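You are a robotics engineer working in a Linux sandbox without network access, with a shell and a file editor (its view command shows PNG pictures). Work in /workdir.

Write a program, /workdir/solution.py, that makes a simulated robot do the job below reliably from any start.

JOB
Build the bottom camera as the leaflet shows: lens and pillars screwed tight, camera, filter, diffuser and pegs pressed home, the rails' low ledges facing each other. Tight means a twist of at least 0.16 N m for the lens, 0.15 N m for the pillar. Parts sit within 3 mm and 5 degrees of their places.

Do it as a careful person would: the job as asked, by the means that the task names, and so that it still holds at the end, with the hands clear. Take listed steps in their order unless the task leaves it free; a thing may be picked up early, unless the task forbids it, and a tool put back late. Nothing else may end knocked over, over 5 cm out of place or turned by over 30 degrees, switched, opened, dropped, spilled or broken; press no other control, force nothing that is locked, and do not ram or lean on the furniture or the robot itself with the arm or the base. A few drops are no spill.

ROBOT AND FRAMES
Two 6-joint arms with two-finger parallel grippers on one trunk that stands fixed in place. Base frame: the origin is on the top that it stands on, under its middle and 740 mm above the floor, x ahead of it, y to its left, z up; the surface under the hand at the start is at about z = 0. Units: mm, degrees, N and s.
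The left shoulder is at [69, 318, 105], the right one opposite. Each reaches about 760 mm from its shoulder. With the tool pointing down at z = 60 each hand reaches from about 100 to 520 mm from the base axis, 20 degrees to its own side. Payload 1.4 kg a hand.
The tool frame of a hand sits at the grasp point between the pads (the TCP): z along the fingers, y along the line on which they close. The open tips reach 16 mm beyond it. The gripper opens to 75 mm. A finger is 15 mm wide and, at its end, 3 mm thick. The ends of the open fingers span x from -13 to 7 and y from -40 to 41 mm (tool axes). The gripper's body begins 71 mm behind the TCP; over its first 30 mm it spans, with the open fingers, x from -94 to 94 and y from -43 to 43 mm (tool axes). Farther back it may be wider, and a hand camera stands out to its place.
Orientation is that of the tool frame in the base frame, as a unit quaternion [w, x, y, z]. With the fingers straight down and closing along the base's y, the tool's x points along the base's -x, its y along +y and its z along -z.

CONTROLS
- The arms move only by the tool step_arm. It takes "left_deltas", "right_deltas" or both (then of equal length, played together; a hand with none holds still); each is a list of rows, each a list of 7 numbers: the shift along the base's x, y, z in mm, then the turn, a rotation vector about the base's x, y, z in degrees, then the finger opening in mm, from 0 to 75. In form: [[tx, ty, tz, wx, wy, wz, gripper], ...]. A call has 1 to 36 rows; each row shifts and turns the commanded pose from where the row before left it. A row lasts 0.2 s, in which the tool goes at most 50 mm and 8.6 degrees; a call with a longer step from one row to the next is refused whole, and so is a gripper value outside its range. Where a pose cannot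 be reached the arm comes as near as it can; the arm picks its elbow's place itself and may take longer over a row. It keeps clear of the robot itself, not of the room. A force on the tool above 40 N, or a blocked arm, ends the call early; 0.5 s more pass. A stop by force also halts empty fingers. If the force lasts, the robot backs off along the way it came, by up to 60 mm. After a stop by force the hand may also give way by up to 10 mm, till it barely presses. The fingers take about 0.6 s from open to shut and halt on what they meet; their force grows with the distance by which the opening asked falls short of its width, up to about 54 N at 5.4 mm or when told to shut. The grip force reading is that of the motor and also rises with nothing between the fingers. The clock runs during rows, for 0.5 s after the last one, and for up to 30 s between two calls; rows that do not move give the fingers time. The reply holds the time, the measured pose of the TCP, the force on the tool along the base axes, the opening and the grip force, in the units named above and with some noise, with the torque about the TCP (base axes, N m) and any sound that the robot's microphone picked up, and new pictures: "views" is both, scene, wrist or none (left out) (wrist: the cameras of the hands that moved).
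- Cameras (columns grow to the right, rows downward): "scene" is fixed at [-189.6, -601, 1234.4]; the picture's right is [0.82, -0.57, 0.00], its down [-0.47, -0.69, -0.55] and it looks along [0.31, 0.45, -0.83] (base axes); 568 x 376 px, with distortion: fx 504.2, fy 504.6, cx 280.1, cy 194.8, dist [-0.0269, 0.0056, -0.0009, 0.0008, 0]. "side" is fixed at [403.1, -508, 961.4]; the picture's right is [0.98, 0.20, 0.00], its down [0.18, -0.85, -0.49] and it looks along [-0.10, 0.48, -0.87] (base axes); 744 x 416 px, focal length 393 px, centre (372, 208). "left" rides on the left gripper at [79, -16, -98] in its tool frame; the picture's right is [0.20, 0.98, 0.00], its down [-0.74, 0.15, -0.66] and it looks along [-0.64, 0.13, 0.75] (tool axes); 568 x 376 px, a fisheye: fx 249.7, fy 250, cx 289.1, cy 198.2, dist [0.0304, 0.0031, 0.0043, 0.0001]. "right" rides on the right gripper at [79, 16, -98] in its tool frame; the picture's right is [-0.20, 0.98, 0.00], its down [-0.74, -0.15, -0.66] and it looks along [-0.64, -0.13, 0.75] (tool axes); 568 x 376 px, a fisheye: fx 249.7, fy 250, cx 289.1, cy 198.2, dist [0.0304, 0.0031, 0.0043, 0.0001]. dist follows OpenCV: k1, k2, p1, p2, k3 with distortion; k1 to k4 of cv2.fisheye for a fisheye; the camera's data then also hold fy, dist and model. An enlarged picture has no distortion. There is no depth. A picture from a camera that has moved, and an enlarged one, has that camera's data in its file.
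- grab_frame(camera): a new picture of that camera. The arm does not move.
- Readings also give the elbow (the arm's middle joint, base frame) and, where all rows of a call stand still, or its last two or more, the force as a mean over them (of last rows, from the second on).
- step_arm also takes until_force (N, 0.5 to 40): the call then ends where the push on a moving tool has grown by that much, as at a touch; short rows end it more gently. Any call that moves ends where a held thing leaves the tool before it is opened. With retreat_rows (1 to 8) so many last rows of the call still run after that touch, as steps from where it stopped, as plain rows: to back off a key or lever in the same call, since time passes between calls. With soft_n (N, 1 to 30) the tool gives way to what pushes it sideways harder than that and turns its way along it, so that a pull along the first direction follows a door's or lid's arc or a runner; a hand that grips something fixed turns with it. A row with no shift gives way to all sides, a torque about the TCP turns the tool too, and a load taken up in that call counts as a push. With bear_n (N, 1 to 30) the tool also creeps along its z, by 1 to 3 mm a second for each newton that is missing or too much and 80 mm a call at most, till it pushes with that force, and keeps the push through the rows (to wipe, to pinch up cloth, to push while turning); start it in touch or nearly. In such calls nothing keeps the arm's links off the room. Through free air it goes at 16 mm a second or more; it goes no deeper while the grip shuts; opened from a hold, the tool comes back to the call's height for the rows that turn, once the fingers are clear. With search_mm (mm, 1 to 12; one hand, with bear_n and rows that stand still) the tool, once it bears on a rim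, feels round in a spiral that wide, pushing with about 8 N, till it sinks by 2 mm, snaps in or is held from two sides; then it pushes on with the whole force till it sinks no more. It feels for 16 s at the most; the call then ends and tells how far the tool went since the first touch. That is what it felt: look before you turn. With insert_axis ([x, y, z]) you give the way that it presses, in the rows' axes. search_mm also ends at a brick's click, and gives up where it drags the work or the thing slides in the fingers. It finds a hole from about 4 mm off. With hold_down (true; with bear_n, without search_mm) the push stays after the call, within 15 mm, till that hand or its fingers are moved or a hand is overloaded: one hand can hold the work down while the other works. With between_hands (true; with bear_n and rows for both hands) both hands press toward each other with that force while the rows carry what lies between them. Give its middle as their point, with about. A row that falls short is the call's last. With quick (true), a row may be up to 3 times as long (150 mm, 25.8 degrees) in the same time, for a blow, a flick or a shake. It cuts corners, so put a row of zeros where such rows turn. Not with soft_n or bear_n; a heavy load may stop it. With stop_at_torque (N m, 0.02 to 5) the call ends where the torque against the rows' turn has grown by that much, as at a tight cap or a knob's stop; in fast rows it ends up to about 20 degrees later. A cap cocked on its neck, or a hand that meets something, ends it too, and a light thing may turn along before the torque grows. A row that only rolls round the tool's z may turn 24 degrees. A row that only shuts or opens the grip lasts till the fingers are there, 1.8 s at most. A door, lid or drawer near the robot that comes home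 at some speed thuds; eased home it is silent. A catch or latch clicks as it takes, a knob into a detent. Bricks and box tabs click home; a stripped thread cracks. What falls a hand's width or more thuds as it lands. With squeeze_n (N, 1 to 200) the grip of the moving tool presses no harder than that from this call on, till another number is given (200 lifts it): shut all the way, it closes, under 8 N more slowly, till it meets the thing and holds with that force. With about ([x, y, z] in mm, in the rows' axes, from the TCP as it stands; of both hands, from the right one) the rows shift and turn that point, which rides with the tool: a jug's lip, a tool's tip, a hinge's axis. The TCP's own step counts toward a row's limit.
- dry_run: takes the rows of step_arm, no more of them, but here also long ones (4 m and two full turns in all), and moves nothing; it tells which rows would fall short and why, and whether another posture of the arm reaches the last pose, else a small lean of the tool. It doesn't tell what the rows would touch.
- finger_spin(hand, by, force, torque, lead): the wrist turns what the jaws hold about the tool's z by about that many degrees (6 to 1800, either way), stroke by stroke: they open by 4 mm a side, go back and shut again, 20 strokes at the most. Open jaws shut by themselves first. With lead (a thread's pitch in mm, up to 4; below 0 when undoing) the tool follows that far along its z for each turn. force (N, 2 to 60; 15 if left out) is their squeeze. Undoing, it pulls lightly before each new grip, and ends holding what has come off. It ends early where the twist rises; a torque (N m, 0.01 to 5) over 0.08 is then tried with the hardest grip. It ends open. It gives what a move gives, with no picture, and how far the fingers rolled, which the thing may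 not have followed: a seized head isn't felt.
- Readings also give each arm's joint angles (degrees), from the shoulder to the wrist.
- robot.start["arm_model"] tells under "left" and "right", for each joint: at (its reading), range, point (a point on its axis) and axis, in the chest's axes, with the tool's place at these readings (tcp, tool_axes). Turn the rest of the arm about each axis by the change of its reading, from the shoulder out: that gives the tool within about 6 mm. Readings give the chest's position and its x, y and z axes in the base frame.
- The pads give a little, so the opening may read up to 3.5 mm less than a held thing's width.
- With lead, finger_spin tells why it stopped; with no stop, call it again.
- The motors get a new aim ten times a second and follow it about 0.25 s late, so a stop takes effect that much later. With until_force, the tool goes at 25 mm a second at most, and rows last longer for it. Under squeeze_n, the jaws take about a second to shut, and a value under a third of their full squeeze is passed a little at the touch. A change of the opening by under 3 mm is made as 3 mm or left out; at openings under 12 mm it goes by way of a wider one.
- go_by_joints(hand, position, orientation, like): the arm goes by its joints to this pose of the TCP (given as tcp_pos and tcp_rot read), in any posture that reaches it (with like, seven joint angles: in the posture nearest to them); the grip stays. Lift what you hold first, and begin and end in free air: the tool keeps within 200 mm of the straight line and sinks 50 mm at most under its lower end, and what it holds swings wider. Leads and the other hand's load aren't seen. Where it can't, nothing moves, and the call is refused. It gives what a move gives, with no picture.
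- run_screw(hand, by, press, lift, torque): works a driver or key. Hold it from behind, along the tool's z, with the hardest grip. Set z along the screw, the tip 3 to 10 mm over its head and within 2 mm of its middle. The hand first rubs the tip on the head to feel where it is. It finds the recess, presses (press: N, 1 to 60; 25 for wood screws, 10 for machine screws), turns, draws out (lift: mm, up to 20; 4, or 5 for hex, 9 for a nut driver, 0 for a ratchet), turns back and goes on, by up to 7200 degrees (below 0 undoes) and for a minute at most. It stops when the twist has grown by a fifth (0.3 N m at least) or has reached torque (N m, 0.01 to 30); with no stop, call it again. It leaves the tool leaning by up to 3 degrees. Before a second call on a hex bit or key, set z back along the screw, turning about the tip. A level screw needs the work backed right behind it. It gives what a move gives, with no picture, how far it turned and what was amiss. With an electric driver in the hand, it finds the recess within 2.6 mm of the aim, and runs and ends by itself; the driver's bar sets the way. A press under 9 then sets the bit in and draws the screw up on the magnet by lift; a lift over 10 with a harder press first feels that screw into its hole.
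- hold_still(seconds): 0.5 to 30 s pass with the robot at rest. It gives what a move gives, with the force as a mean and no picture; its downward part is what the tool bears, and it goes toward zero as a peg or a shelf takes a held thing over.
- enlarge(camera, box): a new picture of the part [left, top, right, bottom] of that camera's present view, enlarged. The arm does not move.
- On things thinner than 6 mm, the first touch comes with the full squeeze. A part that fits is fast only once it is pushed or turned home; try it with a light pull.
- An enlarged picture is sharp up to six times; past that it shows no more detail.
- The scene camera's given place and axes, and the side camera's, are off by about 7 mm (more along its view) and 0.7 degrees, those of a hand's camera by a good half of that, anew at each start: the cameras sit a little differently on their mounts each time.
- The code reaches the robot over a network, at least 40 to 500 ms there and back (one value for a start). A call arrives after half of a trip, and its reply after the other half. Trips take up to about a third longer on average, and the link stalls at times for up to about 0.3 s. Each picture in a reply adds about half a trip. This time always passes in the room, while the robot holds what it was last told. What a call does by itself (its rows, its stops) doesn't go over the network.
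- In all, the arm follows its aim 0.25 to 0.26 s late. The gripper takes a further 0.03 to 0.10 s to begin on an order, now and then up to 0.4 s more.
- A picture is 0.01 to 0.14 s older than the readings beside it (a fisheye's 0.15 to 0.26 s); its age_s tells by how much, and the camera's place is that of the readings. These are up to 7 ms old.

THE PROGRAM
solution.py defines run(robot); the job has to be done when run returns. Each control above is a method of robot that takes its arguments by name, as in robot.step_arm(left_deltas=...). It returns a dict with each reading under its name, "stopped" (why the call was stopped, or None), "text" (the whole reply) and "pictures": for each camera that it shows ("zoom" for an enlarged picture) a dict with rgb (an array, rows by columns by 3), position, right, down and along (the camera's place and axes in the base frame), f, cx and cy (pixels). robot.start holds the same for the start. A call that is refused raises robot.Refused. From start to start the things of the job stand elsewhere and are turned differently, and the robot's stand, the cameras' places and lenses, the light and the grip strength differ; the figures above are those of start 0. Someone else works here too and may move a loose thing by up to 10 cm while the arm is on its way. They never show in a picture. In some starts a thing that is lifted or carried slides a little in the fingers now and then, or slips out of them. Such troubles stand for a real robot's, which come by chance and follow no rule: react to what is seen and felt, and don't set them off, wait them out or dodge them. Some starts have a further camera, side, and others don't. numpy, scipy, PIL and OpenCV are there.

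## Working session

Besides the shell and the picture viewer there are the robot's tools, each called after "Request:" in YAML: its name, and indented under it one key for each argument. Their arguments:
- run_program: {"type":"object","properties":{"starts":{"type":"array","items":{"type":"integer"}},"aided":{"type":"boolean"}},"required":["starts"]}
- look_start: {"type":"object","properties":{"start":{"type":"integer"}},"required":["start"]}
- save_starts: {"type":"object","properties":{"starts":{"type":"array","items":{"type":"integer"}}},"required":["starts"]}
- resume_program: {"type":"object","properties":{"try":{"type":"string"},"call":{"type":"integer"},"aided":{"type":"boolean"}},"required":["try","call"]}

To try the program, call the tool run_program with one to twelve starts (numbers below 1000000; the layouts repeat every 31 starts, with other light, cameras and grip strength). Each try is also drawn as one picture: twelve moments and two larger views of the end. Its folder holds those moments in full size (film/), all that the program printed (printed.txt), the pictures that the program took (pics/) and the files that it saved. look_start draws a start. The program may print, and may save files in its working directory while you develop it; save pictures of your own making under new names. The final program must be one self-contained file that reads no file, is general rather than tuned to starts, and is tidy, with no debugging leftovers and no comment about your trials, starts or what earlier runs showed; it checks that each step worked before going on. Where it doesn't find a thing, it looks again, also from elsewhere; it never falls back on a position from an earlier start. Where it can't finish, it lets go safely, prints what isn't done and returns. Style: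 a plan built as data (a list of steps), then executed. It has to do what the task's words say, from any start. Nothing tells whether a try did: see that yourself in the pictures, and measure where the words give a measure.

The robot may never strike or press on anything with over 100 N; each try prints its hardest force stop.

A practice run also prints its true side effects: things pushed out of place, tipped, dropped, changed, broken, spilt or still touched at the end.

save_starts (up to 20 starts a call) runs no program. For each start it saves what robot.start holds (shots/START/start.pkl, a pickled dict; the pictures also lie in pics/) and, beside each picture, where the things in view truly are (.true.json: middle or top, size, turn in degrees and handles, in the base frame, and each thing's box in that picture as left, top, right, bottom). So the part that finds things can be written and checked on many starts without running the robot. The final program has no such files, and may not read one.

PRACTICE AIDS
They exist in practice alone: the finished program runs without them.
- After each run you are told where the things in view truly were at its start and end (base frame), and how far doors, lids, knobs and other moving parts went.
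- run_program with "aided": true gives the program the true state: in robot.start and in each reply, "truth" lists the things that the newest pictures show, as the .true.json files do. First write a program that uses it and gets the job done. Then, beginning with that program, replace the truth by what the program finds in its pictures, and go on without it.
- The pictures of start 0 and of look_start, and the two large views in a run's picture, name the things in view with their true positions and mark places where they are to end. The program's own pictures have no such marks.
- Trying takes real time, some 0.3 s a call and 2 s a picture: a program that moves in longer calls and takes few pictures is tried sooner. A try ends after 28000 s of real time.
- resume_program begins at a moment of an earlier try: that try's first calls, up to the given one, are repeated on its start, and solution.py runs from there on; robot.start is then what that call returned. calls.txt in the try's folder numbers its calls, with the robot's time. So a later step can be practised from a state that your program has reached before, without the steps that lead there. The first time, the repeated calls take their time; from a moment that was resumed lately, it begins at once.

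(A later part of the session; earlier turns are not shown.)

```bash
cd /workdir/dev; wc -l src/*; cat src/4_arm*
```

```text
    93 src/1_geo.py
   328 src/2_shape.py
   238 src/3_vision.py
   272 src/4_arm.py
   158 src/5_parts.py
   280 src/6_world.py
    99 src/70_route.py
   300 src/75_find.py
    98 src/8_hand.py
   303 src/90_mount.py
  2169 total
# ---------------------------------------------------------------- arms

class Linkage:
    """Closed-form kinematics of one arm as its motors read it.

    Its six angles are: heading, upper arm's elevation, elbow, wrist pitch, wrist side tilt, roll."""

    # Points of the hand, in the tool frame, that the robot keeps off the arms' feet and the upper link.
    HAND = np.array([(x, side * y, z) for side in (-1, 1) for x, y, z in (
        (-85, 48, -59), (-44, 48, -59), (-4, 48, -59), (-5, 36, 10), (-40, 30, -35), (81, 19, -119), (67, 19, -144))])

    def __init__(self, model, chest):
        joints = [i for i, axis in enumerate(model["axis"]) if any(axis)]
        points = np.array(model["point"])[joints] + chest
        axes = unit(np.array(model["axis"])[joints])
        tool = from_axes(np.add(model["tcp"], chest), *model["tool_axes"])
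        reach = np.linalg.lstsq(np.c_[axes[4], -axes[5]], points[5] - points[4], rcond=None)[0][0]
        wrist = points[4] + reach * axes[4]
        self.foot, self.wrist = points[0] * (1, 1, 0), apply(inv(tool), wrist)
        self.shoulder = np.array([norm((points[1] - points[0])[:2]), points[1, 2]])
        self.lengths = norm(np.diff([*points[1:4], wrist], axis=0), axis=1)
        jogged = pose(points) @ pose(turn=axes) @ pose(-points) @ tool
        signs = np.sign(np.diag(self.angles(jogged) - self.angles(tool)))
        travel = np.array(model["range"])[joints].T - np.array(model["at"])[joints]
        self.low, self.high = np.sort(self.angles(tool) + signs * travel, axis=0)

    def angles(self, T):
        """Inverse kinematics; NaN beyond the arm's length."""
        upper, fore, last = self.lengths
        R = T[..., :3, :3]
        x, y, z = np.moveaxis(T[..., :3, 3] + R @ self.wrist - self.foot, -1, 0)
        heading = np.arctan2(y, x)
        cos, sin = np.cos(heading)[..., None], np.sin(heading)[..., None]
        out, across = cos * R[..., 0, :] + sin * R[..., 1, :], cos * R[..., 1, :] - sin * R[..., 0, :]
        pitch = np.arctan2(out[..., 2], -R[..., 2, 2])
        ahead = np.hypot(x, y) - last * np.sin(pitch) - self.shoulder[0]
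        above = z + last * np.cos(pitch) - self.shoulder[1]
        span, slope = np.hypot(ahead, above), np.arctan2(above, ahead)
        with np.errstate(invalid="ignore"):
            a = slope + np.arccos((upper ** 2 + span ** 2 - fore ** 2) / (2 * upper * span))
            b = slope - np.arccos((fore ** 2 + span ** 2 - upper ** 2) / (2 * fore * span))
        side, roll = np.arcsin(across[..., 2].clip(-1, 1)), np.arctan2(across[..., 0], across[..., 1])
        return np.degrees(np.stack([heading, a, b - a, pitch - b, side, roll], -1))

    def joints(self, angles):
        """Places of shoulder, elbow, wrist pitch joint, wrist, and of the motor ahead of the wrist."""
        heading, lengths = np.radians(angles[..., :1]), np.r_[self.lengths, 60]
        slopes = np.radians(np.cumsum(angles[..., 1:4], -1)[..., [0, 1, 2, 2]] - (0, 0, 90, 0))
        ahead, above = (start + np.cumsum(np.insert(lengths * f(slopes), 0, 0, -1), -1)
                        for start, f in zip(self.shoulder, (np.cos, np.sin)))
        return self.foot + np.stack([ahead * np.cos(heading), ahead * np.sin(heading), above], -1)

    def tool(self, angles):
        """Forward kinematics."""
        T = turned(EZ, angles[..., 0]) @ turned(EY, -angles[..., 1:4].sum(-1)) \
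            @ turned(EX, angles[..., 4]) @ turned(EY, 180) @ turned(EZ, angles[..., 5])
        T[..., :3, 3] = self.joints(angles)[..., 3, :] - T[..., :3, :3] @ self.wrist
        return T

    def within(self, angles):
        return angles.clip(self.low + 1.5, self.high - 1.5)

    def own_gap(self, angles):
        """How far the hand stays from the arm itself and from the other's foot, and the wrist from over the foot."""
        hand, joints = apply(self.tool(angles), self.HAND), self.joints(angles)
        from_shoulder, upper = hand - joints[:, :1], unit(joints[:, 1:2] - joints[:, :1])
        along = (from_shoulder * upper).sum(-1, keepdims=True).clip(0, self.lengths[0])
        to_upper = norm(from_shoulder - along * upper, axis=-1) - 68
        to_feet = [norm((np.abs(hand - self.foot * (1, side, 1)) - (31, 100, 51)).clip(0), axis=-1) - margin
                   for side, margin in ((1, 23), (-1, 38))]
        ahead = ((joints[:, 3] - self.foot) * turned(EZ, angles[:, 0])[:, :3, 0]).sum(1)
        return np.minimum(np.min([to_upper, *to_feet], (0, 2)), (ahead - 80) / 3)

    def slack(self, angles):
        """Degrees left to the nearest joint limit or a stretched elbow, or the own gap if that is less."""
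        room = np.minimum(np.minimum(angles - self.low, self.high - angles).min(-1), -angles[..., 2] - 20)
        room = np.array(np.nan_to_num(room, nan=-99))
        possible = room > -10
        if possible.any():
            room[possible] = np.minimum(room[possible], self.own_gap(angles[possible]))
        return room


class Arm:
    """One arm with its hand and camera. Poses are true ones; angles are those of the motors."""

    DEAD_BAND = np.array([0.4, 0.8, 0.8, 0.7, 0.6, 0.6])     # what friction holds a joint back by
    STIFFNESS = np.array([80, 80, 80, 10, 10, 10])           # N m a radian
    LOCAL_ERROR = np.array([0.8, 0.8, 0.8, 0.25, 0.25, 0.25])
    FULL_SQUEEZE = 200

    def __init__(self, cell, side):
        robot, state = cell.robot, cell.state
        self.cell, self.robot, self.side = cell, robot, side
        self.linkage = Linkage(robot.start["arm_model"][side], robot.start["chest position"])
        self.reply, self.held, self.grasp, self.grip = robot.start, None, None, 75.0
        self.shunned = np.zeros((0, 6))     # postures in which something went wrong
        self.aim = self.read_pose()
        self.angles = self.linkage.angles(self.aim)
        self.lead, self.sag = np.zeros((2, 6))
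        self.lens = View(robot.start["pictures"][side])
        self.read_camera = inv(self.aim) @ self.lens.read_pose
        self.mount = Unknown(state, pose(self.linkage.foot), (12, 9, 6, 1, 1, 1.5))
        self.offsets = Unknown(state, np.zeros(6), (0.1, 1.5, 1.5, 4, 3, 3))
        self.local = Unknown(state, np.eye(4), self.LOCAL_ERROR)
        self.camera_place = Unknown(state, self.read_camera, (8, 5, 8, 0.5, 0.5, 0.5), self)

    # The model

    def reading(self, name):
        return np.array(self.reply[f"{self.side}_{name}"])

    def read_pose(self):
        w, x, y, z = self.reading("tcp_rot")
        return pose(self.reading("tcp_pos"), Rotation.from_quat([x, y, z, w]).as_rotvec(degrees=True))

    def placing(self):
        return self.mount.value @ pose(-self.linkage.foot)

    def tool(self, angles):
        return self.placing() @ self.linkage.tool(angles + self.offsets.value) @ self.local.value

    def solve(self, T):
        return self.linkage.angles(inv(self.placing()) @ T @ inv(self.local.value)) - self.offsets.value

    @property
    def pose(self):
        return self.tool(self.angles)

    def jacobian(self):
        J, T = self.mount.jacobian(), self.pose
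        jogs = inv(T) @ self.tool(self.angles + 0.01 * np.eye(6))
        J[:, self.offsets.index] = adjoint(T) @ np.array([twist(jog) for jog in jogs]).T / 0.01
        J[:, self.local.index] = adjoint(T)
        return J

    def moved_to(self, read_pose):
        """Takes a new reading; what the model misses locally fades with the way gone."""
        angles = self.linkage.angles(read_pose)
        way = norm(angles - self.angles)
        keep = np.exp(-way / 40 - 0.06 * min(way, 1))
        self.local.value = motion(keep * twist(self.local.value))
        self.local.loosen(self.LOCAL_ERROR * np.sqrt(1 - keep ** 2), keep)
        self.angles = angles

    def limbs(self, angles):
        """Centres and radii of balls along the links."""
        joints = self.linkage.joints(angles + self.offsets.value)
        along = np.r_[0.6:2:0.2, 2, 2.5, 3.5, 4]
        blend = np.array([np.interp(along, range(5), row) for row in np.eye(5)]).T
        return apply(self.placing(), blend @ joints), np.where(along < 3, 42.0, 35.0)

    def gaps(self, angles, obstacles, opening, load=None):
        """Least gaps of the fingers (with the balls of a load), and of the rest of the arm."""
        T, fingers = self.tool(angles), Fingers(opening).balls()
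        camera = apply(self.camera_place.value, np.array([(-8, 0, -11), (8, 0, -11)]))
        body = np.vstack([Fingers.BODY, np.c_[camera, (18, 18)]])
        near = obstacles.gaps(apply(T, fingers[:, :3]), fingers[:, 3], floor=-1)
        if load is not None:
            near = np.minimum(near, obstacles.gaps(apply(T, load[:, :3]), load[:, 3]))
        places = apply(T, body[:, :3])
        far = obstacles.gaps(places, body[:, 3], floor=np.where(obstacles.bench.is_bare(places), 0, 14))
        return near, np.minimum(far, obstacles.gaps(*self.limbs(angles)))

    # Motion

    def call(self, control, **arguments):
        self.reply = getattr(self.robot, control)(**arguments)
        for sound in re.findall("snap|pop", " ".join(re.findall("(?m)^heard.*", self.reply["text"]))):
            self.cell.loose = max(0, self.cell.loose + (1 if sound == "pop" else -1))
        self.moved_to(self.read_pose())
        return self.reply

    def send(self, aims, **options):
        """Plays one row for each aim; if the call is cut short, tells why."""
        for first in range(0, len(aims), 36):
            rows = []
            for aim in aims[first:first + 36]:
                rows.append([*map(float, difference(aim, self.aim)), float(self.grip)])
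                self.aim = aim
            reply = self.call("step_arm", **{f"{self.side}_deltas": rows}, **options)
            fault = re.search(r"leant on something|short by (?!0\.0 mm)[^)]*", reply["text"])
            if reply["stopped"] or fault:
                self.aim = self.read_pose()
                return reply["stopped"] or fault[0]
            if "out of reach" in reply["text"]:     # only the turn fell short; the robot keeps the place
                self.aim = from_axes(self.aim[:3, 3], *self.read_pose()[:3, :3].T)
        return None

    def give(self, angles, force):
        """How far the joints give under a downward force on what the hand holds."""
        point = apply(self.held.value, self.held.shape.bounds()[0]) if self.held else 14 * EZ
        heights = apply(self.tool(angles + 0.01 * np.eye(7, 6)), point[None])[:, 0, 2]
        return -force * (heights[:6] - heights[6]) / 0.01 * np.degrees(1) ** 2 / 1000 / self.STIFFNESS

    def follow(self, way, speed=30, rest=2, push=0, gently=False):
        """Takes the joints through postures, by at most speed mm a row, pushing down with a force.

        The aim leads each joint by what friction, the load and the push take of it; gently, the
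        lead of a joint that turns round changes by and by."""
        aims, start = [], self.linkage.angles(self.aim)
        push -= self.held.kind.weight if self.held else 0
        for before, posture in zip([self.angles, *way], way):
            step = posture - before
            self.lead = np.where(np.abs(step) > 0.12, np.sign(step) * self.DEAD_BAND, self.lead)
            if gently:
                self.lead = np.clip(step / 0.25, -1, 1) * self.DEAD_BAND
            end = self.linkage.within(posture + self.lead + self.sag + self.give(posture, push))
            fine = self.linkage.tool(np.linspace(start, end, 9))
            steps = np.array([difference(b, a) for a, b in zip(fine, fine[1:])])
            rows = 8 * max(norm(steps[:, :3], axis=1).max() / speed, norm(steps[:, 3:], axis=1).max() / 8)
            rows = int(max(rows, np.abs(end - start).max() / 10)) + 1
            aims += list(self.linkage.tool(np.linspace(start, end, rows + 1)[1:]))
            start = end
        if reason := self.send(aims + aims[-1:] * rest):
            raise Trouble("the arm was stopped: " + reason)

    def glide(self, T, speed=12, **options):
        """Moves the tool along a straight line."""
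        d = difference(T, self.pose)
        count = int(max(norm(d[:3]) / 12, norm(d[3:]) / 6)) + 1
        way = self.solve(nudged(self.pose, np.outer(np.arange(1, count + 1) / count, d)))
        if self.linkage.slack(way).min() < -2:
            raise Trouble("a straight move is out of reach")
        self.follow(way, speed, **options)

    def come_down(self, target, point, rise):
        """Comes down on a pose, and learns by how much the joints miss it.

        Friction makes small moves jump, so all joints first back off, rocking round a point."""
        goal, pivot = self.solve(target), pose(point)
        rocks = np.c_[np.tile(rise * EZ, (8, 1)), list(itertools.product((-3, 3), repeat=3))]
        backs = self.solve(nudged(target @ pivot, rocks) @ inv(pivot))
        rising = np.nan_to_num(self.solve(raised(target, rise)) - goal)
        play = np.nan_to_num(np.abs(backs - goal) / self.DEAD_BAND).min(1)
        against = ((backs - goal) * rising * (np.abs(rising) > 0.1) < 0).sum(1)
        out = backs[np.argmax(play - against + self.linkage.slack(backs).clip(None, 2))]
        if min(self.linkage.slack(goal), self.linkage.slack(out)) < -1:
            raise Trouble("the place is out of reach")
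        self.follow([out, out, (out + goal) / 2, goal], 6)
        self.sag += (goal - self.angles) * (0.5 if self.sag.any() else 0.8)
        if np.abs(self.sag).max() > 2:
            self.renew_aim()

    def renew_aim(self):
        """Sets the robot's aim to where the hand is; for free air, when the aim is in doubt."""
        aim = self.linkage.tool(self.linkage.within(self.angles))
        self.lead, self.sag = np.zeros((2, 6))
        x, y, z, w = map(float, Rotation.from_matrix(aim[:3, :3]).as_quat())
        with suppress(self.robot.Refused):
            self.call("go_by_joints", hand=self.side, position=aim[:3, 3].tolist(), orientation=[w, x, y, z])
            self.aim = aim

    def set_grip(self, opening, squeeze=FULL_SQUEEZE):
        self.grip = min(opening, 75)
        self.send([self.aim] * 3, squeeze_n=squeeze)
        return float(self.reading("grip_width"))

    def picture(self, points=None):
        """The camera's whole view, or an enlarged part of it round the given points."""
        if points is None:
            view = View(self.robot.grab_frame(camera=self.side)["pictures"][self.side])
        else:
            uv = self.lens.pixels(apply(inv(self.camera_place.pose), points))
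            half = np.clip(np.ptp(uv, axis=0).max() / 2 + 12, 60, 180)
            middle = np.clip((uv.min(0) + uv.max(0)) / 2, half, self.lens.size - half)
            box = [*map(float, middle - half), *map(float, middle + half)]
            view = View(self.robot.enlarge(camera=self.side, box=box)["pictures"]["zoom"])
        self.moved_to(view.read_pose @ inv(self.read_camera))
        return view
```

```bash
cd /workdir/dev; cat src/5_parts* src/6_world*
```

```text
# ---------------------------------------------------------------- parts

@dataclass(eq=False)
class Grasp:
    tool: np.ndarray    # the tool's pose in the part's frame
    width: float
    cost: float
    mounts: bool        # whether the part can be mounted while held so


def grasps(centre, width, tilts, depth=6, yaws=(0,), mount_tilt=30, cost=0):
    """Grasps that close on centre, depth beyond the TCP, leaning about the closing line."""
    return [Grasp(pose(centre) @ turned(EZ, yaw) @ turned(EY, 180 - tilt) @ pose((0, 0, -depth)),
                  width, cost + min(abs(tilt), abs(abs(tilt) - 90)) / 30, abs(tilt) <= mount_tilt)
            for yaw in yaws for tilt in tilts]


def collar_grasps():
    """Grasps of the plate, the better the more of the base the hand's camera sees past its edge."""
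    found = grasps((0, 0, 12), 50, UPRIGHT_TILTS + (38,), 11, range(0, 180, 15))
    for grasp in found:
        overhang = (np.abs(apply(grasp.tool, np.array([79, 0, -98]))[:2]) - (84, 66)).max()
        grasp.cost += np.clip(15 - overhang, 0, 20) / 10
    return found


def skews(height, *angles):
    """Poses that lean both ways about a part's x axis, which is across the closing line."""
    return tuple(pose(height * EZ) @ turned(EX, angle) @ pose(-height * EZ)
                 for angle in (0, *angles, *np.negative(angles)))


def lying(radius):
    return pose((0, 0, radius), (0, 90, 0))


@dataclass(eq=False)
class Kind:
    name: str
    shape: Shape
    colour: tuple = ()  # least and greatest tints, see Scan
    symmetry: int = 2   # how many turns about z leave it the same; ROUND for any
    weight: float = 0
    grasps: list = ()
    rests: list = (pose(),)     # how it can lie on the table; the first is how it is laid out
    top: tuple = ()     # height of the face that the fingertips press on, and their opening
    skews: tuple = skews(0)     # how far off it may lie for the closing fingers to put it straight
    marks: object = None        # points that show its colour, if not all of it does
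    knurl: tuple = ()           # radius and heights of a knurled stretch that tells its ends apart
    detail: float = 3.3         # by how much, at the least, edges differ that tell its ends apart

    @property
    def turns(self):
        return turned(EZ, np.arange(self.symmetry) * 360 / self.symmetry)

    def resembles(self, other):
        lows, highs = zip(self.colour, other.colour)
        return (np.max(lows, 0) < np.min(highs, 0)).all()

    def probes(self, rest):
        """The middle of a thing at rest, and from there points that show its colour and points round it."""
        middle = apply(rest, self.shape.centroid())
        body = apply(rest, self.shape.scatter()) - middle
        around = body * (1 + (32, 32, 0) / np.ptp(body, axis=0))
        beside = ~self.shape.hides(apply(inv(rest), 1e5 * EZ), apply(inv(rest), around + middle), 3)
        return middle, body[:64] if self.marks is None else self.marks - middle, around[beside][:64]

    def either_way(self, T):
        """A pose and, where that is easily taken for it, the same turned end for end or crosswise."""
        middle = pose(apply(T, self.shape.centroid()))
        other = middle @ turned(EZ, 90 if self.symmetry == 2 else 180) @ inv(middle) @ T
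        return [T, other] if self.symmetry <= 2 or 45 < lean(T) < 135 else [T]


BARE = (-0.6, -0.035, -0.035), (0.3, 0.03, 0.03)
GREY = (-0.45, 0.03, 0.01), (1, 0.15, 0.15)
WHITE = (0.25, 0.03, -0.04), (1, 0.2, 0.15)
BLACK = (-3, -0.05, -0.05), (-0.65, 0.15, 0.15)
BLUE = (-3, -1, 0.22), (1, 0, 1.5)
RED = (-2, 0.3, -0.2), (1, 2, 0.15)
ORANGE = (-2, 0.25, -1.5), (1, 0.8, -0.08)
YELLOW = (-0.7, 0.12, -2), (1, 0.38, -0.5)
BRASS = (-2, 0.08, -0.9), (1, 0.34, -0.17)

ROUND = 24
UPRIGHT_TILTS = (0, 10, -10, 20, -20, 30, -30)
ANY_TILTS = UPRIGHT_TILTS + tuple(s * t for t in (40, 48, 55, 62, 75, 90, 105, 120) for s in (1, -1))
PEG_PLACES = [(x, 0, 6) for x in (-75, -25, 25, 75)]

BASE = Kind("base", base_shape(), GREY)
HOLDER = Kind("peg holder", holder_shape(), BLACK)
FULL_HOLDER = Kind("peg holder", holder_shape(PEG_PLACES), BRASS,
                   marks=np.vstack(apply(pose(PEG_PLACES), peg_shape().scatter()[:12])))
CAMERA = Kind("camera", camera_shape(), BLUE, 4, 1.5, grasps((0, 0, 24), 44, ANY_TILTS),
              [pose(), lying(22)], top=(45, 27))
LENS = Kind("lens", lens_shape(), BLACK, ROUND, 1, grasps((0, 0, 29), 34, ANY_TILTS, 7)
            + grasps((0, 0, 33), 34, (-44, -48), 9), [lying(17), pose()], top=(48, 23), skews=skews(29, 15, 30))
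FILTER = Kind("filter", filter_shape(), ORANGE, ROUND, 0.2, grasps((0, 0, 7), 38, UPRIGHT_TILTS, 11), top=(12, 30))
PILLAR = Kind("pillar", pillar_shape(), GREY, ROUND, 1,
              grasps((0, 0, 66), 26, UPRIGHT_TILTS, 4) + grasps((0, 0, 54), 26, ANY_TILTS[7:], 9, mount_tilt=0)
              + grasps((0, 0, 54), 26, (40, 55, 75, 105, 125), 12.5, mount_tilt=0, cost=2),
              [lying(13), pose()], skews=skews(54, 15, 30), knurl=(13, 59, 75))
PLATE = Kind("plate", plate_shape(), BLACK, 2, 2, collar_grasps(), [pose(12 * EZ), pose()])
LIGHT = Kind("ring light", light_shape(), RED, ROUND, 1.5, grasps((0, 36, 21), 20, UPRIGHT_TILTS, 8, (0, 180))
             + grasps((0, 35, 24), 22, (38, 44, 50), 11, (0, 180)))
DIFFUSER = Kind("diffuser", diffuser_shape(), WHITE, ROUND, 0.5,
                grasps((0, 33.7, 13), 25, UPRIGHT_TILTS + (38, 43, 47), 12, (0, 180)), top=(16, 60))
PEG = Kind("peg", peg_shape(), BRASS, ROUND, 0.6, grasps((0, 0, 42), 14, UPRIGHT_TILTS + (40, -40), 6, mount_tilt=40)
           + grasps((0, 0, 42), 14, ANY_TILTS[9:], 12, mount_tilt=75, cost=1),
           [lying(7), pose()], skews=skews(42, 15, 30), detail=0.5)
RAIL = Kind("rail", rail_shape(), YELLOW, 1, 0.5,
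            [grasp for x in (0, -42, 42) for z, tilts in ((7, UPRIGHT_TILTS), (10.5, (38,)))
             for grasp in grasps((x, 0, z), 14, tilts, 11, (0, 180), mount_tilt=40, cost=abs(x) / 25)],
            skews=skews(3, 5, 10))


def resting(shift, turn):
    """Standard deviations for a thing that lies flat."""
    return shift, shift, 0.15, 0.15, 0.15, turn


def loosely(kind):
    """Standard deviations for a thing that has only been seen as a patch of colour."""
    return (5, 5, 4, 3, 3, 5) if kind is PLATE else resting(10 if kind is FULL_HOLDER else 5, 7)


class Part(Unknown):
    """A thing whose pose is tracked: on the table, in a hand, or on the base."""

    def __init__(self, state, kind, T, sigma, parent=None):
        self.kind = kind
        super().__init__(state, T, sigma, parent)

    @property
    def shape(self):
        return self.kind.shape

    def spread(self, sigma):
        """In a hand the part turns about the pads, in a seat about its foot, else about its middle."""
        pivot = self.value[:3, 3] if self.parent else apply(self.value, self.shape.bounds()[0])
        pivot = 8 * EZ if isinstance(self.parent, Arm) else pivot
        root = adjoint(pose(pivot - self.value[:3, 3])) * sigma
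        return root @ root.T

    def play(self):
        """By how much the part may move unseen, in steps: in a hand, on the assembly, or on the table."""
        if isinstance(self.parent, Arm):
            return [(4, 0.4, 4, 1.5, 9, 4), (7, 2, 7, 12, 20, 12)]
        return [(1.5, 1.5, 3, 2.5, 2.5, 3) if self.parent else resting(7, 9)]

    @property
    def middle(self):
        return apply(self.pose, self.shape.bounds()[0])

    def outline(self):
        return apply(self.pose, self.shape.corners())


# ---------------------------------------------------------------- the cell

MIRROR = {"left": np.ones(6), "right": np.array([-1, 1, 1, 1, -1, -1])}


class Bench:
    """The table, with a map of where its bare top has been seen, and the leaflet on it.

    Its frame lies at the middle of the back edge, with x pointing into the wall behind it."""

    HALF = np.array([405, 650])
    GRID = np.moveaxis(np.mgrid[-600:1100:5, -1100:1100:5, 0:1], 0, -1)[:, :, 0].astype(float)

    def __init__(self):
        self.pose, self.bare = pose(750 * EX), np.zeros(self.GRID.shape[:2], bool)
        self.leaflet = None

    def is_on(self, points, T=None):
        return (np.abs(apply(inv(self.pose if T is None else T), points)[..., :2] + self.HALF * (1, 0))
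                < self.HALF + 25).all(-1)

    def is_bare(self, points):
        cells = np.round((np.nan_to_num(points[..., :2]) - self.GRID[0, 0, :2]) / 5).astype(int)
        return self.bare[tuple(np.moveaxis(cells.clip(0, np.subtract(self.bare.shape, 1)), -1, 0))]

    def note(self, scan):
        near = norm(self.GRID - scan.camera[:3, 3], axis=-1) < 750
        self.bare |= (scan.sample(scan.mask(BARE), self.GRID) > 0.7) & near & self.is_on(self.GRID)

    def best_pose(self, low, high, score):
        """The flat pose with the highest score, from ranges of x, y and turn in the bench's frame."""
        tried = RANDOM.uniform(low, high, (10000, 3))
        for width in (20, 8, 3, 0):
            poses = self.pose @ pose(tried * (1, 1, 0), tried * EZ)
            best = np.argsort(-score(poses))[:10]
            tried = (tried[best] + width * RANDOM.normal(size=(100, 1, 3)) * (1, 1, 0.15)).reshape(-1, 3)
        return poses[best[0]]

    def find_top(self, scan):
        """Places the table round all that a picture of the whole scene shows of its colour."""
        top = 2 * scan.mask(BARE) - scan.open
        seen = RANDOM.choice(self.GRID[scan.sample(top, self.GRID) > 0.5], 100)
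        corners = np.array(CORNERS + CORNERS[:1]) * self.HALF
        rim = np.vstack([np.linspace(a, b, 20)[1:-1] for a, b in zip(corners, corners[1:])])
        inside, outside = (np.c_[rim * (1 + step / self.HALF) - self.HALF * (1, 0), 0 * rim[:, 0]] for step in (-20, 20))
        self.pose = self.best_pose((-550, -700, -70), (150, 700, 70), lambda poses: 3 * self.is_on(seen, poses).mean(1)
                                   + (scan.sample(top, apply(poses, inside)).clip(0)
                                      * scan.sample(-top, apply(poses, outside)).clip(0)).mean(1))

    def find_leaflet(self):
        """Places the leaflet's lower edge by the gap that it leaves in the map."""
        front = [(0, y, 0) for y in range(-200, 201, 16)]
        rim = np.array(front + [(x, y, 0) for x in range(8, 100, 10) for y in (-211, 211)])
        outward = np.array([-EX] * len(front) + [-EY, EY] * 10)
        self.leaflet = self.best_pose((-290, -400, -20), (-110, 400, 20), lambda poses: sum(
            np.sign(step) * self.is_bare(apply(poses, rim + step * outward)).sum(1) for step in (-15, -5, 5, 15)))

    def things(self):
        """The wall and the leaflet; until that is seen, every place where it may stand."""
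        foot, half = (self.pose @ pose(-250 * EX), 400) if self.leaflet is None else (self.leaflet, 216)
        return [(self.pose, Shape().solid((0, -2000, -2000), (2000, 2000, 2000))),
                (foot @ turned(EY, 28.5), Shape().solid((-8, -half, -80), (150, half, 315)))]


class Cell:
    """What is known of the arms and of the things round them, and how it is kept up to date."""

    def __init__(self, robot):
        self.robot, self.state, self.bench = robot, State(), Bench()
        self.arms = [Arm(self, side) for side in ("left", "right")]
        self.parts = []
        self.wary = True        # whether things may lie about that are not known
        self.loose = 0          # press fits that are still to snap, or were heard to pop

    def add(self, kind, T, sigma, parent=None):
        self.parts.append(Part(self.state, kind, T, sigma, parent))
        return self.parts[-1]

    def the(self, kind):
        return next(part for part in self.parts if part.kind is kind)

    def things(self, without=()):
        """Poses and shapes of what stands on the bench, but for the parts named."""
        column = Shape().solid((-60, -60, 0), (60, 60, 150), True).solid((-40, -100, 0), (40, 100, 20))
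        mast = Shape().solid((-55, -55, 0), (55, 55, 130), True).solid((-200, -40, 130), (35, 40, 900))
        return self.bench.things() + [(pose(), mast)] + [(arm.mount.value, column) for arm in self.arms] + [
            (part.pose, part.shape) for part in self.parts
            if part not in without and not isinstance(part.parent, Arm)]

    def obstacles(self, arm, without=(), alone=False):
        """Everything that an arm must keep clear of; alone, as if the other arm made room."""
        posed = self.things(without)
        if self.wary:
            posed.append((pose(), Shape().solid((-2000, -2000, -2000), (2000, 2000, 80))))
        for other in self.arms:
            if other is not arm and not alone:
                hand = apply(other.pose, np.array([(0, 0, -20), (-44, 0, -75), (65, 0, -105), (-44, 0, -150)]))
                for centre in np.vstack([other.limbs(other.angles)[0], hand]):
                    posed.append((pose(centre), Shape().solid((-55,) * 3, (55,) * 3, True)))
        return Obstacles(posed, self.bench)

    def hidden(self, arm, points, without=(), margin=-0.3):
        """Which points, in the camera's frame, the fingers or the known parts hide, but for those named."""
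        camera, eye = arm.camera_place.pose, arm.camera_place.value
        hidden = Fingers(float(arm.reading("grip_width"))).hides(eye[:3, 3], apply(eye, points), margin + 1)
        rays = unit(points)
        for part in self.parts:
            T, (middle, size) = inv(part.pose) @ camera, part.shape.bounds()
            behind = ~hidden & (norm(np.cross(rays, apply(inv(T), middle)), axis=1) < size + margin)
            if part not in without and behind.any():
                hidden[behind] = part.shape.hides(T[:3, 3], apply(T, points[behind]), margin)
        return hidden

    def try_out(self, arm, view, kind, T, sigma, without=()):
        """Fits a thing that may lie at about T, learning nothing; gives quality, pose and fit."""
        with self.state.undone():
            part = Part(self.state, kind, T, sigma)
            fit = self.observe(arm, view, part, lambda points: self.hidden(arm, points, without), 0)
            return fit.quality * min(1, fit.share + 0.4) if fit else 0, part.pose, fit

    def observe(self, arm, view, part, hidden=None, least_quality=0.38, play=()):
        """Fits a part in a picture and, if that is convincing, learns from it.

        Where the fit is doubtful, it tries whether the part has moved by about play."""
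        expected, J, covariance = self.state.relative(arm.camera_place, part)
        centre = part.shape.bounds()[0]
        ray = inv(expected)[:3, 3] - centre
        noise = np.diag([0.12, 0.12, 0.12, 0.3, 0.3, 0.3]) ** 2
        noise[:3, :3] += np.outer(ray, ray) * 0.003 ** 2
        noise = adjoint(pose(centre)) @ noise @ adjoint(pose(centre)).T
        hidden = hidden or (lambda points: self.hidden(arm, points, [part]))
        fit = view.fit(part.shape, expected, covariance + noise, hidden)
        for sigma in play:
            if fit and (fit.quality < 0.55 or fit.surprise > 15):
                moved = J[:, part.index] @ part.spread(sigma) @ J[:, part.index].T
                other = view.fit(part.shape, expected, covariance + noise + moved, hidden)
                if other and other.quality > max(0.45, fit.quality + 0.1 - 0.005 * fit.surprise):
                    part.loosen(sigma)
                    fit = other
        if fit is None or fit.quality < least_quality or fit.surprise > 40:
            return None
        self.state.update(J, fit.information, fit.pull, noise)
        return fit

    def observe_rest(self, arm, view, without):
        """Fits the few parts that show largest in a picture."""
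        to_camera = inv(arm.camera_place.pose)
        rest = [part for part in self.parts
                if part not in (arm.held, *without) and view.shows(apply(to_camera, part.middle))]
        rest.sort(key=lambda part: norm(apply(to_camera, part.middle)) / part.shape.bounds()[1])
        for part in rest[:4]:
            self.observe(arm, view, part, least_quality=0.6)

    def look(self, arm, part, support=None):
        """Takes a close picture of a part, and of its seat on a support; tells how well the part fits."""
        outline = part.outline()
        view = arm.picture(np.vstack([outline, outline - 20 * EZ]) if support else outline)
        fit = self.observe(arm, view, part, play=part.play())
        if support:
            self.observe(arm, view, support, least_quality=0.45)
        self.observe_rest(arm, view, (part, support))
        return fit.quality if fit else 0

    def calibrate_hand(self, arm):
        """Finds how the camera sits on the hand from the outline of its fingers."""
        for opening in (75, 40):
            shape = Fingers(arm.set_grip(opening))
            fingers = Part(self.state, Kind("fingers", shape), np.eye(4), np.zeros(6), arm)
            view = arm.picture(apply(arm.pose, np.array([(0, -55, -10), (0, 55, -10)])))
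            self.observe(arm, view, fingers, lambda points: np.zeros(len(points), bool))

    # Paths

    def load(self, arm):
        """Balls, in the tool frame, that fill what the hand holds."""
        if arm.held:
            balls = arm.held.shape.balls()
            return np.c_[apply(arm.held.value, balls[:, :3]), balls[:, 3]]

    def vantage(self, arm, target, distance, anew=False):
        """A posture from which the arm's camera sees a point well; anew, from another side."""
        count = 1500
        camera = turned(EZ, RANDOM.uniform(-180, 180, count)) @ turned(EX, RANDOM.uniform(125, 180, count)) \
            @ turned(EZ, RANDOM.uniform(-180, 180, count))
        camera = pose(target) @ camera @ pose(np.outer(RANDOM.uniform(0.85, 1.3, count), -distance * EZ)) \
            @ turned(EX, -20)
        postures = arm.solve(camera @ inv(arm.camera_place.value))
        good = (arm.linkage.slack(postures) > 5) & (np.abs(postures[:, 4]) < 60)
        postures, sights = postures[good], unit(camera[good, :3, 3] - target)
        if not len(postures):
            return None
        gaps = np.minimum(*arm.gaps(postures, self.obstacles(arm), 75, self.load(arm)))
        cost = norm(postures - arm.angles, axis=1) + 1e6 * (gaps < 25)
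        if anew:
            cost += 600 * (sights @ unit(arm.camera_place.pose[:3, 3] - target) - 0.7).clip(0)
        return postures[cost.argmin()] if cost.min() < 1e6 else None

    def path(self, arm, goal):
        """Joint postures that lead an arm to a goal and keep clear of everything."""
        obstacles, start = self.obstacles(arm), arm.angles.copy()
        opening, load = float(arm.reading("grip_width")), self.load(arm)
        ends = np.array([start, goal])
        end_gaps = np.minimum(*arm.gaps(ends, obstacles, opening, load))
        end_places, slack = arm.tool(ends)[:, :3, 3], min(0, arm.linkage.slack(ends).min() - 1)

        def free(a, b):
            way = np.linspace(a, b, int(np.abs(b - a) @ (1, 1, 0.8, 0.6, 0.6, 0.3) / 2.5) + 2)
            places = arm.tool(way)[:, :3, 3]
            from_ends = norm(places[:, None] - end_places, axis=2)
            needed = np.minimum(25, (end_gaps - 2 + 0.2 * from_ends).min(1))
            return arm.linkage.slack(way).min() > slack and (np.min(arm.gaps(way, obstacles, opening, load), 0) > needed).all()

        return connect(start, goal, free, arm.linkage)[1:]

    def travel(self, arm, goal):
        """Takes an arm to a joint posture."""
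        if arm.linkage.slack(goal[None])[0] < -2:
            raise Trouble("a place is out of reach")
        for tolerance in (2, 3, 5):
            arm.sag[:] = 0
            arm.follow(np.repeat(self.path(arm, goal), 2, axis=0), 35, rest=1)
            if np.abs(arm.angles - goal).max() < tolerance:
                return
            self.robot.p('RENEW', arm.angles - goal)
            arm.renew_aim()
        raise Trouble("the arm doesn't get to where it is sent")

    def is_free(self, arm, posture):
        return np.min(arm.gaps(posture[None], self.obstacles(arm, alone=True), 75)) > 25

    def park(self, arm):
        postures = [MIRROR[arm.side] * (heading, 110, -100, 30, 0, 0) for heading in range(60, 141, 20)]
        posture = next((each for each in postures if self.is_free(arm, each)), postures[-1])
        if np.abs(arm.angles - posture).max() > 5:
            self.travel(arm, posture)
        arm.grasp = arm.held and arm.grasp

    def make_room(self, arm):
        self.park(self.arms[1 - self.arms.index(arm)])

    def visit(self, point, anew=False, distance=230):
        """Takes an arm to a good view of a point, if it can the nearer empty one, and returns it."""
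        for arm in sorted(self.arms, key=lambda arm: (bool(arm.held), norm(arm.linkage.foot - point))):
            self.make_room(arm)
            for farther in (1, 1.3, 1.6):
                posture = self.vantage(arm, point, farther * distance, anew)
                if posture is not None:
                    self.travel(arm, posture)
                    return arm
        raise Trouble("a place is out of sight")


def connect(start, goal, free, linkage):
    """A short chain of postures from start to goal with free links; grows a tree from each end."""
    if free(start, goal):
        return [start, goal]
    trees = [[[start]], [[goal]]]
    for attempt in range(1500):
        grown, other = trees[attempt % 2], trees[1 - attempt % 2]
        root = grown[RANDOM.integers(len(grown))]
        if attempt % 3:
            posture = root[-1] + RANDOM.uniform(0.3, 2) * RANDOM.normal((0, 8, 3, 0, 0, 0), (8, 8, 10, 14, 10, 14))
        else:
            posture = start + RANDOM.random(6) * (goal - start)
            posture[1:4] = RANDOM.normal(*(((100, -100, 45), 20), ((130, -85, 15), 7))[attempt // 6 % 2])
            root = min(grown, key=lambda chain: norm(chain[-1] - posture))
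        if linkage.slack(posture) < 3 or abs(posture[4]) > 70 or not free(root[-1], posture):
            continue
        grown.append(root + [posture])
        for chain in sorted(other, key=lambda chain: norm(chain[-1] - posture))[:2]:
            if free(posture, chain[-1]):
                way = (grown[-1] + chain[::-1])[::-1 if attempt % 2 else 1]
                short = [way[0]]
                while len(way) > 1:
                    way = way[next(i for i in range(len(way) - 1, 0, -1) if i == 1 or free(way[0], way[i])):]
                    short.append(way[0])
                return short
    raise Trouble("no free path")
```

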